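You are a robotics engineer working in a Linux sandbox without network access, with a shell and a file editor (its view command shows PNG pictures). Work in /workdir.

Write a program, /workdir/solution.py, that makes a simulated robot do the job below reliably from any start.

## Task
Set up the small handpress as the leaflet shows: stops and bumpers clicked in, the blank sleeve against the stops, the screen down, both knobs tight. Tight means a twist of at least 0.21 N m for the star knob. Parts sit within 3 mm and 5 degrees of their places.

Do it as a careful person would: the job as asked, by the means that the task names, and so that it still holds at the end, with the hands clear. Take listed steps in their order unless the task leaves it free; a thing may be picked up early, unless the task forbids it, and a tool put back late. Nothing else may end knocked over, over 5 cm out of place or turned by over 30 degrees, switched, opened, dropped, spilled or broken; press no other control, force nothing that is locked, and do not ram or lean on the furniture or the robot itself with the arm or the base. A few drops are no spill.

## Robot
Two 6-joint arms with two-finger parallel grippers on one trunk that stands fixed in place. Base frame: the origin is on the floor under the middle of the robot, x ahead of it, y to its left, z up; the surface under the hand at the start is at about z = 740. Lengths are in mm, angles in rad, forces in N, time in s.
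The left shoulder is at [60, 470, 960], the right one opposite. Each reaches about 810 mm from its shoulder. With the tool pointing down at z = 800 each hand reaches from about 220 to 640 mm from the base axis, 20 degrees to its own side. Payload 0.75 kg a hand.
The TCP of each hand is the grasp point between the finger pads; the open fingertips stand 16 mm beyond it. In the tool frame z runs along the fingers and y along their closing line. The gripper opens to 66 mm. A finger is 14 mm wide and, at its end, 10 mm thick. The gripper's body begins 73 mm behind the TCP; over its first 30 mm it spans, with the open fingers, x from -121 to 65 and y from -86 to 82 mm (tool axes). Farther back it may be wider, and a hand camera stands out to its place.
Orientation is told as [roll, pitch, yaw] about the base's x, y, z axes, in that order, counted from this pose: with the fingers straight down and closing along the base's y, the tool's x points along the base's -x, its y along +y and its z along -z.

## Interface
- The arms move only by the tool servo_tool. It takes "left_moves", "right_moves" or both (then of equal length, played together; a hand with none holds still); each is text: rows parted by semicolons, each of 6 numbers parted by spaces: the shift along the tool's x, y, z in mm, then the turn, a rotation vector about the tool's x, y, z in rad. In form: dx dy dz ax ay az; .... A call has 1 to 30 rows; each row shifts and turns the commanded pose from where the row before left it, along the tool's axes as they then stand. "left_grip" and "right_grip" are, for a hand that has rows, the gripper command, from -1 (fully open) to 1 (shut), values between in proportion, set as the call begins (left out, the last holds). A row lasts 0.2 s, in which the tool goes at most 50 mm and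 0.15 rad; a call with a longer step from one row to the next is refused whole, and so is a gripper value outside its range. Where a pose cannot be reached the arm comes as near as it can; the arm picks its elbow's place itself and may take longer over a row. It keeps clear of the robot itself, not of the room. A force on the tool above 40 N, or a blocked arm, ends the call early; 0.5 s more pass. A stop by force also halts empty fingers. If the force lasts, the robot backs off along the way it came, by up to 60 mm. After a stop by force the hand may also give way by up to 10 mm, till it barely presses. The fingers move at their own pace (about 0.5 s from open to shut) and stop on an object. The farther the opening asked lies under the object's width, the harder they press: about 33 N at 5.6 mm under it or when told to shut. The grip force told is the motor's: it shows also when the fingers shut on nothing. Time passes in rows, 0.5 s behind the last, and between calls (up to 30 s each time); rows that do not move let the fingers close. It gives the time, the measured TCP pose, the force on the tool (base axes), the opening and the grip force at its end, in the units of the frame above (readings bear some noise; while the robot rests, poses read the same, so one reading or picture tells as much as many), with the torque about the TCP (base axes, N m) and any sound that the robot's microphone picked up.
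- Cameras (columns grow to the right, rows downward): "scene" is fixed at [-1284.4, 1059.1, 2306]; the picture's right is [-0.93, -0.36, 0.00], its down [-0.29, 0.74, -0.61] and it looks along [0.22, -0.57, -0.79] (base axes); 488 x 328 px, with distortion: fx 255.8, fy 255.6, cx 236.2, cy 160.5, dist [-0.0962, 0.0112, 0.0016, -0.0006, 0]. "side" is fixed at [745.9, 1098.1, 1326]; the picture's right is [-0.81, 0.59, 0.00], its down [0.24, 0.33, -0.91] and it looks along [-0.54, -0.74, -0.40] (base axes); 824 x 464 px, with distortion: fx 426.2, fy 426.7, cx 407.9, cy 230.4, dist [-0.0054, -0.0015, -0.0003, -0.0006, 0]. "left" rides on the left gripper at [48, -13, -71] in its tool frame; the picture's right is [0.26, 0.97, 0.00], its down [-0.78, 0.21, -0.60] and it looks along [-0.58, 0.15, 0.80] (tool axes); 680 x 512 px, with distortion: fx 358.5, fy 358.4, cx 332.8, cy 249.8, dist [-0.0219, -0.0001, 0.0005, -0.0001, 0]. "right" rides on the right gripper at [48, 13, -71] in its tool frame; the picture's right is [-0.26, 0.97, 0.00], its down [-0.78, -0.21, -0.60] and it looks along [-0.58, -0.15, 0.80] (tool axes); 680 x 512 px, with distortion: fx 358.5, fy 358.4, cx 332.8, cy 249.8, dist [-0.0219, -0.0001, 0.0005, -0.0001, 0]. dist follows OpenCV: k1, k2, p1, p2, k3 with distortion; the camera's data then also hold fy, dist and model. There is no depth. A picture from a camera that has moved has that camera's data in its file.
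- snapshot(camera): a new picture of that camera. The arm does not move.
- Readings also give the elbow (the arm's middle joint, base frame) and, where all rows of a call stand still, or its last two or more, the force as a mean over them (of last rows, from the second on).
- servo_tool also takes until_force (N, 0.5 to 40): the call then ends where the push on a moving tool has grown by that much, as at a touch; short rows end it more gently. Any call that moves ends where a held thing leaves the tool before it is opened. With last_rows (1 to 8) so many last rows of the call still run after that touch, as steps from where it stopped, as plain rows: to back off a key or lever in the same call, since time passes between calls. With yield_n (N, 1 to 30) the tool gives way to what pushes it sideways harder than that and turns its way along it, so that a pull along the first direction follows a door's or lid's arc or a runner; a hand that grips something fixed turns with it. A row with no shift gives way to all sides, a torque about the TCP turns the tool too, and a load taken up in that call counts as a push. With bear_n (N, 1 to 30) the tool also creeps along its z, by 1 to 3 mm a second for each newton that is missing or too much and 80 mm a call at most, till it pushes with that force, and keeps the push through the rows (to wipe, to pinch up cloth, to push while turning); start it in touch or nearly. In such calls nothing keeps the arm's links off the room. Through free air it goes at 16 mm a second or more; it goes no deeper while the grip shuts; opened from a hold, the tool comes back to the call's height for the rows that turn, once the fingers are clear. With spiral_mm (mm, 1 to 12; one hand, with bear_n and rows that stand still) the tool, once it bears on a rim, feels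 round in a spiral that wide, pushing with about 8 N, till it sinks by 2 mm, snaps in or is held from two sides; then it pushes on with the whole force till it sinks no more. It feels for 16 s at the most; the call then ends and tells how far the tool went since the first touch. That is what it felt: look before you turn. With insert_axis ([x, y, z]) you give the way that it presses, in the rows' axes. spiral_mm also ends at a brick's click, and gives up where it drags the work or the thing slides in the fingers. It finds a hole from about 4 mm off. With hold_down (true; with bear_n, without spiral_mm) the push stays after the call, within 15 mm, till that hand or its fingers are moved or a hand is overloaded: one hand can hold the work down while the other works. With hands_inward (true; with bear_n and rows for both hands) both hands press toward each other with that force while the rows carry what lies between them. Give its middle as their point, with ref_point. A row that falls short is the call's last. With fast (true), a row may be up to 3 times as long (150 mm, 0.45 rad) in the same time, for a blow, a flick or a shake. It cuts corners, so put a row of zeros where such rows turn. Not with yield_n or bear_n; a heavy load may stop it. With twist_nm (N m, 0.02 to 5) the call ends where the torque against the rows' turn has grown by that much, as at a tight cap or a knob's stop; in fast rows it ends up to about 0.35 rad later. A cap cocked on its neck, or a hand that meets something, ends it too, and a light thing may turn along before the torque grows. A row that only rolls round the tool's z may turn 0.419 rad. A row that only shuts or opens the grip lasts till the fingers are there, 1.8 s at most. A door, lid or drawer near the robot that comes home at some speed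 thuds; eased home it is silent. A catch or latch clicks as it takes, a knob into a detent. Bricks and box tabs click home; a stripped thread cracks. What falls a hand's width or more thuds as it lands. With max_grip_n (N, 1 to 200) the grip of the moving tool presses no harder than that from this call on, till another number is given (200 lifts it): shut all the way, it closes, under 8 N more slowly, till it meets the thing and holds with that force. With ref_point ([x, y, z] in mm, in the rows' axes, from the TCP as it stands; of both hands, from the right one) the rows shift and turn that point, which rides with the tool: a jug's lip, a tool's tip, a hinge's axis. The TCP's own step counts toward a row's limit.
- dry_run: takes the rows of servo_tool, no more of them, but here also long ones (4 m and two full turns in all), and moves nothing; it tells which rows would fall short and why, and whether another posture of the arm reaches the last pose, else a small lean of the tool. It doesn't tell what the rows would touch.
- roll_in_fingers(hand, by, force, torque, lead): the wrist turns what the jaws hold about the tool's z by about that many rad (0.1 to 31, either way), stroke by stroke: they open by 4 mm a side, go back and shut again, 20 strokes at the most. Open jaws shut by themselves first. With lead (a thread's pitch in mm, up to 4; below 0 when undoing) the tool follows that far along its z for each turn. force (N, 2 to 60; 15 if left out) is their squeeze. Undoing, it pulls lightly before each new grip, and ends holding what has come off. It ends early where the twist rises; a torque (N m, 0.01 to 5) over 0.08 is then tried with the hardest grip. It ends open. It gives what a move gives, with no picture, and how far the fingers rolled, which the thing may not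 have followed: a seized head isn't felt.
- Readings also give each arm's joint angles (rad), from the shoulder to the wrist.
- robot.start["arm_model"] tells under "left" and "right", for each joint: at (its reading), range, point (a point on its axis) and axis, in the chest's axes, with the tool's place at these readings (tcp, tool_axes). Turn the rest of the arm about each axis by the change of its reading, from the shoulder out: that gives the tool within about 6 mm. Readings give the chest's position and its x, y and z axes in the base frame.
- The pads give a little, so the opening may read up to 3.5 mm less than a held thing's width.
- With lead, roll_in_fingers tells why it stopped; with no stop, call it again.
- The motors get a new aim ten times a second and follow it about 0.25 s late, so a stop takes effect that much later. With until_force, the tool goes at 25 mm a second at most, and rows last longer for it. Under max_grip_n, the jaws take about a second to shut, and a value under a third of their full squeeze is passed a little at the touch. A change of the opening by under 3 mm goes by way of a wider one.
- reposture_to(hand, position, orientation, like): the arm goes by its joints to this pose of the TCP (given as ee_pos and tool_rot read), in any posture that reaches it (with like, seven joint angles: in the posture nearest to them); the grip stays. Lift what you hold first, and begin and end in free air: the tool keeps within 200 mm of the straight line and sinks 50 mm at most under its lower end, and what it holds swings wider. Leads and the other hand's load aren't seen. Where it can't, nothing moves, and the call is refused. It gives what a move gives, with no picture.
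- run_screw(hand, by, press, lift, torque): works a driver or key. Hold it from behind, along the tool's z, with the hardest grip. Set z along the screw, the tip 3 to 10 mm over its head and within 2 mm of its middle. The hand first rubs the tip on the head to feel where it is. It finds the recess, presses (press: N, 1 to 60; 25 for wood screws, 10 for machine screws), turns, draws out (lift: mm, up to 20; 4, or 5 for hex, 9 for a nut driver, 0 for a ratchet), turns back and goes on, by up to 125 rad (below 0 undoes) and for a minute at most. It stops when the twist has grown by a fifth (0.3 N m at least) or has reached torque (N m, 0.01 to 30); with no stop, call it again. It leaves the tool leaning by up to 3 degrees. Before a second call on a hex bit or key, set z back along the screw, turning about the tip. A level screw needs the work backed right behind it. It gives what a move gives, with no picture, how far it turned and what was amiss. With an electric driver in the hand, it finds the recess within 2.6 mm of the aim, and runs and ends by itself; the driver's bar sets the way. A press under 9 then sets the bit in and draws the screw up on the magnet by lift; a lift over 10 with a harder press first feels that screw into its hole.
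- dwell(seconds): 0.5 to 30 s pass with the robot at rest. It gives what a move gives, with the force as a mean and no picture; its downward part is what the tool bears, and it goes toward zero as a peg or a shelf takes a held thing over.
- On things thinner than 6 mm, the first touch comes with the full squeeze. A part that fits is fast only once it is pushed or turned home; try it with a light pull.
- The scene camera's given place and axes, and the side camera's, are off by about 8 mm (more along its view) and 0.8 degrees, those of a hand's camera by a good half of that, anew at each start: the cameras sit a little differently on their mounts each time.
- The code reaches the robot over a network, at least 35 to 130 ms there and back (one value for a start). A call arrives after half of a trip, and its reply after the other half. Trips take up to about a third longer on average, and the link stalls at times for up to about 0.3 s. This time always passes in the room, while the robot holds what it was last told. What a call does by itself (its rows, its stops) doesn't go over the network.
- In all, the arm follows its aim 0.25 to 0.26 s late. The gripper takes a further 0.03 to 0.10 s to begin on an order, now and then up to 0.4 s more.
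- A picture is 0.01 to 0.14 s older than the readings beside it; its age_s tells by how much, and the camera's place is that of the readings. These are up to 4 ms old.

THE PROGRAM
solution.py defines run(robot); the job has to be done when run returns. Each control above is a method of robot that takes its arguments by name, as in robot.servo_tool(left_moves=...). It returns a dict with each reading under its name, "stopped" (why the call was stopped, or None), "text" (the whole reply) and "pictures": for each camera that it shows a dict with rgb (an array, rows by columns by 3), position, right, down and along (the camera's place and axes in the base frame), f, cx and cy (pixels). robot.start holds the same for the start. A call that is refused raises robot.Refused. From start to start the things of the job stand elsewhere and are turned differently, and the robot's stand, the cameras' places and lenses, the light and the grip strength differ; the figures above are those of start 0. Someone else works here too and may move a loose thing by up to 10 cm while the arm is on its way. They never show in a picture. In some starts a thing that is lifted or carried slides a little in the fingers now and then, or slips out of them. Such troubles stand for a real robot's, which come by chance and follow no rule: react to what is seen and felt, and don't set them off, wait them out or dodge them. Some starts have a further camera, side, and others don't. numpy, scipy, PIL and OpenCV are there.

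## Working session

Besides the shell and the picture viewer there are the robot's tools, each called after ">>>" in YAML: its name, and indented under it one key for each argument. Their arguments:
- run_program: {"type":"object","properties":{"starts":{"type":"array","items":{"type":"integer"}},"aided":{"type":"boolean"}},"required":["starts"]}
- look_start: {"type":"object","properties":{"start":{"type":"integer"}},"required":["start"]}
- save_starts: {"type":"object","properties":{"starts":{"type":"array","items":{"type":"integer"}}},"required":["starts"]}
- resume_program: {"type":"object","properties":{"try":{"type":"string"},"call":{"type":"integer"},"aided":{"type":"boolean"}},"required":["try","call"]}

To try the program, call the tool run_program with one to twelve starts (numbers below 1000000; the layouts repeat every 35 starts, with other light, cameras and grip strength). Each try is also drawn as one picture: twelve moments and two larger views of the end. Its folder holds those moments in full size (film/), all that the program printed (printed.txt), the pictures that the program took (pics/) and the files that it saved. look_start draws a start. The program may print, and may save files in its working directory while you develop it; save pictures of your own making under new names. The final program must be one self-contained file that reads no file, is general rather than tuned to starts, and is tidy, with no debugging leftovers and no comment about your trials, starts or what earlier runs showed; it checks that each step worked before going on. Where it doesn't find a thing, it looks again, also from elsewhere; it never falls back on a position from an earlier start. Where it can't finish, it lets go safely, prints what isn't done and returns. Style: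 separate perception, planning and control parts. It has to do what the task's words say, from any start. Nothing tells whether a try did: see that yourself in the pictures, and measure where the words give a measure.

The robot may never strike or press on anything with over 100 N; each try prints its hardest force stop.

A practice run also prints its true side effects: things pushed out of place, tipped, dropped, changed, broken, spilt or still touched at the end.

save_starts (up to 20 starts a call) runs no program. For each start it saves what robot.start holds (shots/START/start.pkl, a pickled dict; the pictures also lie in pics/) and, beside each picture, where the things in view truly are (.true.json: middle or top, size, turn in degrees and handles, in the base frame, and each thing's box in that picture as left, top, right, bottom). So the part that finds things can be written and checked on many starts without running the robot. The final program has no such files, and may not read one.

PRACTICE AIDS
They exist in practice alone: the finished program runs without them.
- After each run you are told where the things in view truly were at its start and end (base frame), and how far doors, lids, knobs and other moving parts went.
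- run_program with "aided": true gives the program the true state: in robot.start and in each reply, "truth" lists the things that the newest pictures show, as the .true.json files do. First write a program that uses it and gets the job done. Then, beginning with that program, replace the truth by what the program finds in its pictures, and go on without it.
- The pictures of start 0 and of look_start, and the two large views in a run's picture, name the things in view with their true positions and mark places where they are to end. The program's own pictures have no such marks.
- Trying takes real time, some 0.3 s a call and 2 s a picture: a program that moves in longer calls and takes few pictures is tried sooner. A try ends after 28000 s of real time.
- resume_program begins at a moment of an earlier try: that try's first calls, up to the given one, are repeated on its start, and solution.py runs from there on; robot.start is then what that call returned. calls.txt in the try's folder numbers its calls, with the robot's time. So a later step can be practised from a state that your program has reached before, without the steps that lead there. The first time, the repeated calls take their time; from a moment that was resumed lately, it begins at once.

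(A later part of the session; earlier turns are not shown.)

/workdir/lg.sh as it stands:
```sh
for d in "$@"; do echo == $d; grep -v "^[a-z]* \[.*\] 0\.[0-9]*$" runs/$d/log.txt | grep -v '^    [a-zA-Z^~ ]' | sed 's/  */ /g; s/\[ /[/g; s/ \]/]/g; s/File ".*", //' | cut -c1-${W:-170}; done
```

>>> run_program:
  starts: [1,17,16,12,7,0,23,29]
  aided: true

```text
start 1: the program ran to its end; ended at 591 s after 392 calls; force stops 0; side effects: sp screen is still touched; sp jaw1 is still touched; picture: runs/046_start1/film.png
truly, at the start (base frame, mm): press bed middle [472.0, -50.0, 761.0], turned -90.0 degrees; glass platen middle [461.0, 158.0, 762.0], turned -94.0 degrees; blank sleeve middle [475.0, -467.0, 759.0], turned -1.0 degrees; sleeve screen middle [468.0, 363.0, 768.0], turned 86.0 degrees; clamp jaw middle [540.0, -375.0, 752.0], turned 178.0 degrees; clamp jaw middle [506.0, -544.0, 744.0], turned -5.0 degrees; small squeegee middle [601.0, -357.0, 787.0], turned -91.0 degrees; register stop middle [360.0, -308.0, 754.0], turned -96.0 degrees; register stop middle [437.0, -306.0, 754.0], turned -152.0 degrees; register stop middle [412.0, -207.0, 746.0], turned 36.0 degrees; screen bumper middle [497.0, -265.0, 761.0], turned -91.0 degrees; screen bumper middle [520.0, -224.0, 747.0], turned 47.0 degrees; star knob middle [415.0, -339.0, 759.0], turned 147.0 degrees; star knob middle [391.0, -392.0, 759.0], turned -91.0 degrees; screen board middle [467.0, 255.0, 749.0], turned -94.0 degrees; screen hinge middle [614.0, -25.0, 775.0], turned to -0.0 degrees (shut 0.0, open 65.0)
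truly, at the end (base frame, mm): press bed middle [423.0, -47.0, 761.0], turned -91.0 degrees; glass platen middle [413.0, -21.0, 765.0], turned -91.0 degrees; blank sleeve middle [413.0, -21.0, 771.0], turned -1.0 degrees; sleeve screen middle [420.0, -4.0, 807.0], turned -94.0 degrees; clamp jaw middle [539.0, -375.0, 752.0], turned 178.0 degrees; clamp jaw middle [572.0, 25.0, 833.0], turned -89.0 degrees; small squeegee middle [600.0, -358.0, 787.0], turned -90.0 degrees; screen bumper middle [269.0, -84.0, 769.0], turned -43.0 degrees; screen bumper middle [270.0, 44.0, 769.0], turned 26.0 degrees; star knob middle [414.0, -340.0, 759.0], turned 147.0 degrees; star knob middle [390.0, -393.0, 759.0], turned -90.0 degrees; screen hinge middle [566.0, -23.0, 775.0], turned to -0.0 degrees (shut 0.0, open 65.0); leaflet middle [797.0, -33.0, 873.0], turned -87.0 degrees; screen board middle [467.0, 255.0, 749.0], turned -94.0 degrees; fittings board middle [475.0, -371.0, 754.0], turned -90.0 degrees
truly, parts that move: screen hinge turns from 0 (shut) to 65 (open) degrees: -0 at the start, -0 to -0 on the way, -0 at the end
FAILED at 8

start 17: the program ran to its end; ended at 1088 s after 624 calls; force stops 0; side effects: none; picture: runs/046_start17/film.png
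truly, at the start (base frame, mm): press bed middle [472.0, -100.0, 761.0], turned -90.0 degrees; glass platen middle [480.0, 135.0, 762.0], turned -79.0 degrees; blank sleeve middle [462.0, -507.0, 759.0], turned 0.0 degrees; sleeve screen middle [455.0, 272.0, 768.0], turned -79.0 degrees; clamp jaw middle [482.0, -583.0, 744.0], turned -146.0 degrees; clamp jaw middle [682.0, -366.0, 744.0], turned 127.0 degrees; small squeegee middle [587.0, -395.0, 787.0], turned -90.0 degrees; register stop middle [317.0, -256.0, 746.0], turned 150.0 degrees; register stop middle [382.0, -305.0, 760.0], turned -90.0 degrees; register stop middle [432.0, -305.0, 760.0], turned -90.0 degrees; screen bumper middle [482.0, -305.0, 761.0], turned -90.0 degrees; screen bumper middle [507.0, -258.0, 747.0], turned -64.0 degrees; star knob middle [415.0, -377.0, 759.0], turned -117.0 degrees; star knob middle [377.0, -433.0, 759.0], turned -90.0 degrees; fittings board middle [462.0, -410.0, 754.0], turned -90.0 degrees; screen board middle [462.0, 231.0, 749.0], turned -79.0 degrees
truly, at the end (base frame, mm): press bed middle [426.0, -102.0, 761.0], turned -91.0 degrees; glass platen middle [417.0, -76.0, 765.0], turned -91.0 degrees; blank sleeve middle [416.0, -76.0, 771.0], turned -1.0 degrees; sleeve screen middle [422.0, -75.0, 786.0], turned -91.0 degrees; clamp jaw middle [570.0, -30.0, 796.0], turned -90.0 degrees; clamp jaw middle [568.0, -126.0, 796.0], turned -91.0 degrees; small squeegee middle [366.0, -191.0, 800.0], turned 179.0 degrees; star knob middle [566.0, -30.0, 816.0], turned -177.0 degrees; star knob middle [565.0, -126.0, 816.0], turned -154.0 degrees; screen hinge middle [569.0, -78.0, 775.0], turned to 0.0 degrees (shut 0.0, open 65.0); fittings board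 middle [462.0, -410.0, 754.0], turned -90.0 degrees; screen board middle [462.0, 231.0, 749.0], turned -79.0 degrees; leaflet middle [791.0, -106.0, 873.0], turned -94.0 degrees
truly, parts that move: screen hinge turns from 0 (shut) to 65 (open) degrees: -0 at the start, -0 to 0.9 on the way, 0 at the end

start 16: the program ran to its end; ended at 114 s after 79 calls; force stops 0; side effects: sp glass is still touched; picture: runs/046_start16/film.png
truly, at the start (base frame, mm): press bed middle [472.0, 0.0, 761.0], turned -90.0 degrees; glass platen middle [444.0, 203.0, 762.0], turned -98.0 degrees; blank sleeve middle [462.0, -407.0, 759.0], turned 0.0 degrees; sleeve screen middle [496.0, 389.0, 768.0], turned 93.0 degrees; clamp jaw middle [334.0, -338.0, 752.0], turned -18.0 degrees; clamp jaw middle [669.0, -312.0, 744.0], turned -68.0 degrees; small squeegee middle [587.0, -295.0, 787.0], turned -90.0 degrees; register stop middle [331.0, -171.0, 746.0], turned 45.0 degrees; register stop middle [382.0, -205.0, 760.0], turned -90.0 degrees; register stop middle [467.0, -166.0, 746.0], turned 100.0 degrees; screen bumper middle [511.0, -160.0, 747.0], turned -103.0 degrees; screen bumper middle [581.0, -194.0, 755.0], turned -147.0 degrees; star knob middle [402.0, -262.0, 759.0], turned -165.0 degrees; star knob middle [394.0, -316.0, 759.0], turned 16.0 degrees; fittings board middle [462.0, -310.0, 754.0], turned -90.0 degrees; screen board middle [457.0, 299.0, 749.0], turned -98.0 degrees
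truly, at the end (base frame, mm): press bed middle [472.0, 0.0, 761.0], turned -90.0 degrees; glass platen middle [420.0, 26.0, 774.0], turned -90.0 degrees; blank sleeve middle [462.0, -407.0, 759.0], turned 0.0 degrees; sleeve screen middle [496.0, 389.0, 768.0], turned 93.0 degrees; clamp jaw middle [334.0, -338.0, 752.0], turned -18.0 degrees; clamp jaw middle [669.0, -312.0, 744.0], turned -68.0 degrees; small squeegee middle [587.0, -295.0, 787.0], turned -90.0 degrees; register stop middle [331.0, -171.0, 746.0], turned 45.0 degrees; register stop middle [382.0, -205.0, 760.0], turned -90.0 degrees; register stop middle [467.0, -166.0, 746.0], turned 100.0 degrees; screen bumper middle [511.0, -160.0, 747.0], turned -103.0 degrees; screen bumper middle [581.0, -194.0, 755.0], turned -147.0 degrees; star knob middle [402.0, -262.0, 759.0], turned -165.0 degrees; star knob middle [394.0, -316.0, 759.0], turned 16.0 degrees; screen hinge middle [614.0, 25.0, 775.0], turned to -0.0 degrees (shut 0.0, open 65.0); screen board middle [457.0, 299.0, 749.0], turned -98.0 degrees
truly, parts that move: screen hinge turns from 0 (shut) to 65 (open) degrees: -0 at the start, -0 to -0 on the way, -0 at the end
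FAILED at 0

start 12: the program ran to its end; ended at 97 s after 63 calls; force stops 0; side effects: none; picture: runs/046_start12/film.png
truly, at the start (base frame, mm): press bed middle [520.0, -28.0, 761.0], turned 96.0 degrees; glass platen middle [514.0, 180.0, 762.0], turned -95.0 degrees; blank sleeve middle [526.0, -478.0, 759.0], turned -4.0 degrees; sleeve screen middle [514.0, 349.0, 768.0], turned 76.0 degrees; clamp jaw middle [650.0, -236.0, 744.0], turned -11.0 degrees; clamp jaw middle [598.0, -401.0, 752.0], turned -172.0 degrees; small squeegee middle [658.0, -375.0, 787.0], turned -94.0 degrees; register stop middle [343.0, -201.0, 746.0], turned 0.0 degrees; register stop middle [421.0, -207.0, 746.0], turned -169.0 degrees; register stop middle [477.0, -212.0, 746.0], turned 98.0 degrees; screen bumper middle [559.0, -278.0, 761.0], turned -94.0 degrees; screen bumper middle [565.0, -199.0, 747.0], turned -26.0 degrees; star knob middle [437.0, -315.0, 759.0], turned -6.0 degrees; star knob middle [474.0, -408.0, 759.0], turned 33.0 degrees; screen hinge middle [381.0, -68.0, 775.0], turned to -0.0 degrees (shut 0.0, open 65.0); fittings board middle [532.0, -381.0, 754.0], turned -94.0 degrees
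truly, at the end (base frame, mm): press bed middle [520.0, -27.0, 761.0], turned 96.0 degrees; glass platen middle [524.0, 4.0, 774.0], turned -84.0 degrees; blank sleeve middle [526.0, -478.0, 759.0], turned -4.0 degrees; sleeve screen middle [514.0, 349.0, 768.0], turned 76.0 degrees; clamp jaw middle [650.0, -236.0, 744.0], turned -11.0 degrees; clamp jaw middle [598.0, -401.0, 752.0], turned -172.0 degrees; small squeegee middle [658.0, -375.0, 787.0], turned -94.0 degrees; star knob middle [437.0, -315.0, 759.0], turned -6.0 degrees; star knob middle [474.0, -408.0, 759.0], turned 33.0 degrees; screen hinge middle [381.0, -67.0, 775.0], turned to -0.0 degrees (shut 0.0, open 65.0); screen board middle [521.0, 277.0, 749.0], turned -95.0 degrees; leaflet middle [837.0, -42.0, 873.0], turned -88.0 degrees; green t-shirt middle [548.0, 588.0, 766.0]; fittings board middle [532.0, -381.0, 754.0], turned -94.0 degrees
truly, parts that move: screen hinge turns from 0 (shut) to 65 (open) degrees: -0 at the start, -0 to -0 on the way, -0 at the end
FAILED at 0

start 7: the program ran to its end; ended at 138 s after 95 calls; force stops 0; side effects: none; picture: runs/046_start7/film.png
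truly, at the start (base frame, mm): press bed middle [472.0, -50.0, 761.0], turned -90.0 degrees; glass platen middle [477.0, 167.0, 762.0], turned -93.0 degrees; blank sleeve middle [478.0, -465.0, 759.0], turned 2.0 degrees; sleeve screen middle [485.0, 306.0, 768.0], turned -93.0 degrees; clamp jaw middle [672.0, -341.0, 744.0], turned 21.0 degrees; clamp jaw middle [290.0, -401.0, 749.0], turned -9.0 degrees; small squeegee middle [599.0, -349.0, 787.0], turned -88.0 degrees; register stop middle [371.0, -280.0, 755.0], turned 15.0 degrees; register stop middle [442.0, -264.0, 760.0], turned -88.0 degrees; screen bumper middle [541.0, -226.0, 747.0], turned 146.0 degrees; screen bumper middle [584.0, -242.0, 755.0], turned -30.0 degrees; star knob middle [352.0, -328.0, 759.0], turned -178.0 degrees; star knob middle [421.0, -372.0, 759.0], turned -21.0 degrees; fittings board middle [475.0, -368.0, 754.0], turned -88.0 degrees; screen board middle [483.0, 264.0, 749.0], turned -93.0 degrees; screen hinge middle [614.0, -25.0, 775.0], turned to -0.0 degrees (shut 0.0, open 65.0)
truly, at the end (base frame, mm): press bed middle [428.0, -51.0, 761.0], turned -90.0 degrees; glass platen middle [418.0, -26.0, 765.0], turned -90.0 degrees; blank sleeve middle [478.0, -465.0, 759.0], turned 2.0 degrees; sleeve screen middle [485.0, 306.0, 768.0], turned -93.0 degrees; clamp jaw middle [672.0, -341.0, 744.0], turned 21.0 degrees; clamp jaw middle [290.0, -401.0, 749.0], turned -9.0 degrees; small squeegee middle [599.0, -349.0, 787.0], turned -88.0 degrees; register stop middle [266.0, -223.0, 746.0], turned 91.0 degrees; register stop middle [371.0, -280.0, 755.0], turned 15.0 degrees; register stop middle [442.0, -264.0, 760.0], turned -88.0 degrees; screen bumper middle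 [541.0, -226.0, 747.0], turned 146.0 degrees; screen bumper middle [584.0, -242.0, 755.0], turned -30.0 degrees; star knob middle [352.0, -328.0, 759.0], turned -178.0 degrees; star knob middle [421.0, -372.0, 759.0], turned -21.0 degrees; fittings board middle [475.0, -368.0, 754.0], turned -88.0 degrees; green t-shirt middle [498.0, 588.0, 766.0]
truly, parts that move: screen hinge turns from 0 (shut) to 65 (open) degrees: -0 at the start, -0 to -0 on the way, -0 at the end
FAILED at 1

start 0: the program ran to its end; ended at 115 s after 79 calls; force stops 0; side effects: sp glass is still touched; picture: runs/046_start0/film.png
truly, at the start (base frame, mm): press bed middle [435.0, 9.0, 761.0], turned -90.0 degrees; glass platen middle [479.0, 224.0, 762.0], turned -88.0 degrees; blank sleeve middle [462.0, -418.0, 759.0], turned 0.0 degrees; sleeve screen middle [475.0, 363.0, 768.0], turned -88.0 degrees; clamp jaw middle [288.0, -357.0, 748.0], turned 58.0 degrees; clamp jaw middle [279.0, -223.0, 750.0], turned 21.0 degrees; small squeegee middle [587.0, -306.0, 787.0], turned -90.0 degrees; register stop middle [339.0, -254.0, 754.0], turned -103.0 degrees; register stop middle [389.0, -233.0, 754.0], turned 74.0 degrees; register stop middle [332.0, -151.0, 746.0], turned 35.0 degrees; screen bumper middle [481.0, -216.0, 761.0], turned -90.0 degrees; screen bumper middle [565.0, -163.0, 747.0], turned -65.0 degrees; star knob middle [400.0, -277.0, 759.0], turned -94.0 degrees; star knob middle [356.0, -325.0, 759.0], turned 7.0 degrees; fittings board middle [462.0, -321.0, 754.0], turned -90.0 degrees; screen hinge middle [577.0, 35.0, 775.0], turned to -0.0 degrees (shut 0.0, open 65.0)
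truly, at the end (base frame, mm): press bed middle [408.0, 5.0, 761.0], turned -90.0 degrees; glass platen middle [397.0, 30.0, 770.0], turned -90.0 degrees; blank sleeve middle [462.0, -418.0, 759.0], turned 0.0 degrees; sleeve screen middle [475.0, 363.0, 768.0], turned -88.0 degrees; clamp jaw middle [288.0, -357.0, 748.0], turned 58.0 degrees; clamp jaw middle [279.0, -223.0, 750.0], turned 21.0 degrees; small squeegee middle [587.0, -306.0, 787.0], turned -90.0 degrees; register stop middle [339.0, -254.0, 754.0], turned -103.0 degrees; register stop middle [389.0, -233.0, 754.0], turned 74.0 degrees; screen bumper middle [481.0, -216.0, 761.0], turned -90.0 degrees; screen bumper middle [565.0, -163.0, 747.0], turned -65.0 degrees; star knob middle [400.0, -277.0, 759.0], turned -94.0 degrees; star knob middle [356.0, -325.0, 759.0], turned 7.0 degrees; screen hinge middle [550.0, 31.0, 775.0], turned to -0.0 degrees (shut 0.0, open 65.0); screen board middle [476.0, 321.0, 749.0], turned -88.0 degrees; fittings board middle [462.0, -321.0, 754.0], turned -90.0 degrees
truly, parts that move: screen hinge turns from 0 (shut) to 65 (open) degrees: -0 at the start, -0 to -0 on the way, -0 at the end
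FAILED at 0

start 23: the program ran to its end; ended at 156 s after 117 calls; force stops 0; side effects: none; picture: runs/046_start23/film.png
truly, at the start (base frame, mm): press bed middle [472.0, 100.0, 761.0], turned -90.0 degrees; glass platen middle [440.0, 330.0, 762.0], turned -94.0 degrees; blank sleeve middle [479.0, -310.0, 759.0], turned 1.0 degrees; sleeve screen middle [449.0, 469.0, 768.0], turned -94.0 degrees; clamp jaw middle [339.0, -237.0, 752.0], turned 107.0 degrees; clamp jaw middle [679.0, -207.0, 744.0], turned 124.0 degrees; small squeegee middle [603.0, -197.0, 787.0], turned -89.0 degrees; register stop middle [320.0, -112.0, 754.0], turned -170.0 degrees; register stop middle [358.0, -51.0, 746.0], turned -3.0 degrees; register stop middle [443.0, -124.0, 754.0], turned -139.0 degrees; screen bumper middle [492.0, -56.0, 747.0], turned 165.0 degrees; screen bumper middle [580.0, -90.0, 755.0], turned -136.0 degrees; star knob middle [393.0, -169.0, 759.0], turned -89.0 degrees; star knob middle [394.0, -237.0, 759.0], turned -89.0 degrees; screen board middle [446.0, 427.0, 749.0], turned -94.0 degrees; screen hinge middle [614.0, 125.0, 775.0], turned to -0.0 degrees (shut 0.0, open 65.0)
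truly, at the end (base frame, mm): press bed middle [465.0, 101.0, 761.0], turned -90.0 degrees; glass platen middle [455.0, 126.0, 765.0], turned -90.0 degrees; blank sleeve middle [479.0, -310.0, 759.0], turned 1.0 degrees; sleeve screen middle [449.0, 469.0, 768.0], turned -94.0 degrees; clamp jaw middle [339.0, -237.0, 752.0], turned 107.0 degrees; clamp jaw middle [679.0, -207.0, 744.0], turned 124.0 degrees; small squeegee middle [603.0, -197.0, 787.0], turned -89.0 degrees; register stop middle [519.0, 165.0, 776.0], turned 71.0 degrees; star knob middle [393.0, -169.0, 759.0], turned -89.0 degrees; star knob middle [394.0, -237.0, 759.0], turned -89.0 degrees; screen hinge middle [607.0, 125.0, 775.0], turned to -0.0 degrees (shut 0.0, open 65.0); leaflet middle [800.0, 127.0, 873.0], turned -96.0 degrees; screen board middle [446.0, 427.0, 749.0], turned -94.0 degrees; fittings board middle [478.0, -213.0, 754.0], turned -89.0 degrees
truly, parts that move: screen hinge turns from 0 (shut) to 65 (open) degrees: -0 at the start, -0 to -0 on the way, -0 at the end
FAILED at 1

start 29: the program ran to its end; ended at 252 s after 174 calls; force stops 0; side effects: sp stop2 is still touched; picture: runs/046_start29/film.png
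truly, at the start (base frame, mm): press bed middle [472.0, 50.0, 761.0], turned -90.0 degrees; glass platen middle [482.0, 289.0, 762.0], turned -88.0 degrees; blank sleeve middle [468.0, -392.0, 759.0], turned 2.0 degrees; sleeve screen middle [478.0, 428.0, 768.0], turned -88.0 degrees; clamp jaw middle [286.0, -250.0, 749.0], turned -54.0 degrees; clamp jaw middle [638.0, -152.0, 748.0], turned -52.0 degrees; small squeegee middle [589.0, -276.0, 787.0], turned -88.0 degrees; register stop middle [325.0, -109.0, 746.0], turned -70.0 degrees; register stop middle [381.0, -193.0, 760.0], turned -88.0 degrees; register stop middle [503.0, -127.0, 746.0], turned -132.0 degrees; screen bumper middle [481.0, -190.0, 761.0], turned -88.0 degrees; screen bumper middle [574.0, -111.0, 747.0], turned -18.0 degrees; star knob middle [407.0, -238.0, 759.0], turned 69.0 degrees; star knob middle [357.0, -310.0, 759.0], turned -152.0 degrees; fittings board middle [465.0, -295.0, 754.0], turned -88.0 degrees; screen hinge middle [614.0, 75.0, 775.0], turned to -0.0 degrees (shut 0.0, open 65.0)
truly, at the end (base frame, mm): press bed middle [428.0, 48.0, 761.0], turned -91.0 degrees; glass platen middle [418.0, 74.0, 765.0], turned -91.0 degrees; blank sleeve middle [468.0, -392.0, 759.0], turned 2.0 degrees; sleeve screen middle [478.0, 428.0, 768.0], turned -88.0 degrees; clamp jaw middle [286.0, -250.0, 749.0], turned -54.0 degrees; clamp jaw middle [638.0, -152.0, 748.0], turned -52.0 degrees; small squeegee middle [589.0, -276.0, 787.0], turned -88.0 degrees; register stop middle [504.0, 106.0, 768.0], turned -1.0 degrees; register stop middle [334.0, 108.0, 773.0], turned -62.0 degrees; star knob middle [407.0, -238.0, 759.0], turned 69.0 degrees; star knob middle [357.0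, -310.0, 759.0], turned -152.0 degrees; screen hinge middle [571.0, 71.0, 775.0], turned to -0.0 degrees (shut 0.0, open 65.0); screen board middle [479.0, 386.0, 749.0], turned -88.0 degrees; green t-shirt middle [498.0, 687.0, 766.0]; fittings board middle [465.0, -295.0, 754.0], turned -88.0 degrees; leaflet middle [780.0, 21.0, 873.0], turned -90.0 degrees
truly, parts that move: screen hinge turns from 0 (shut) to 65 (open) degrees: -0 at the start, -0 to -0 on the way, -0 at the end
FAILED at 2
```

```bash
cd /workdir; ls -d runs/046*; for d in runs/046*; do echo == $d; tail -7 $d/log.txt | grep -v '^    [a-zA-Z^~ ]' | cut -c1-150; done
```

```text
runs/046_start0
runs/046_start1
runs/046_start12
runs/046_start16
runs/046_start17
runs/046_start23
runs/046_start29
runs/046_start7
== runs/046_start0
  File "solution.py", line 1888, in platen
<run_path>.Failure: the platen does not go into the recess

peak MB 229.204 cpu 29.928599028
== runs/046_start1
  File "solution.py", line 1843, in insert
<run_path>.Failure: the jaw does not go in

peak MB 345.912 cpu 77.074230787
== runs/046_start12
  File "solution.py", line 1528, in run
<run_path>.Failure: the right arm was stopped in row 5 (right hand): the held thing left the tool; the commanded pose is now the measured one

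peak MB 242.268 cpu 29.964482043
== runs/046_start16
  File "solution.py", line 1888, in platen
<run_path>.Failure: the platen does not go into the recess

peak MB 231.076 cpu 30.303596017
== runs/046_start17
  bed [-0.04 -1.76 -0.04  0.01  0.   -0.15] 0.66
   watched 2 [ 0.04  0.31 -0.66  0.39  0.07  0.03] 0.65
  bed [-3.72  0.69 -0.52  0.03 -0.   -0.18] 0.74
  tap 0 2 [0. 0.] [-0.2  -0.73] [-0.86  0.05 -1.73] [-0.45 -0.11 -8.38]
   squeegee left 1.1255128513071213
CHECKPOINT s13 624 1088.4
peak MB 352.784 cpu 82.532013695
== runs/046_start23
  File "solution.py", line 1908, in peg
<run_path>.Failure: the stop does not click in

peak MB 317.832 cpu 34.246173642
== runs/046_start29
  File "solution.py", line 1843, in insert
<run_path>.Failure: the stop does not go in

peak MB 272.996 cpu 40.526148722
== runs/046_start7
  File "solution.py", line 1528, in run
<run_path>.Failure: the right arm was held back

peak MB 229.268 cpu 32.095405868
```

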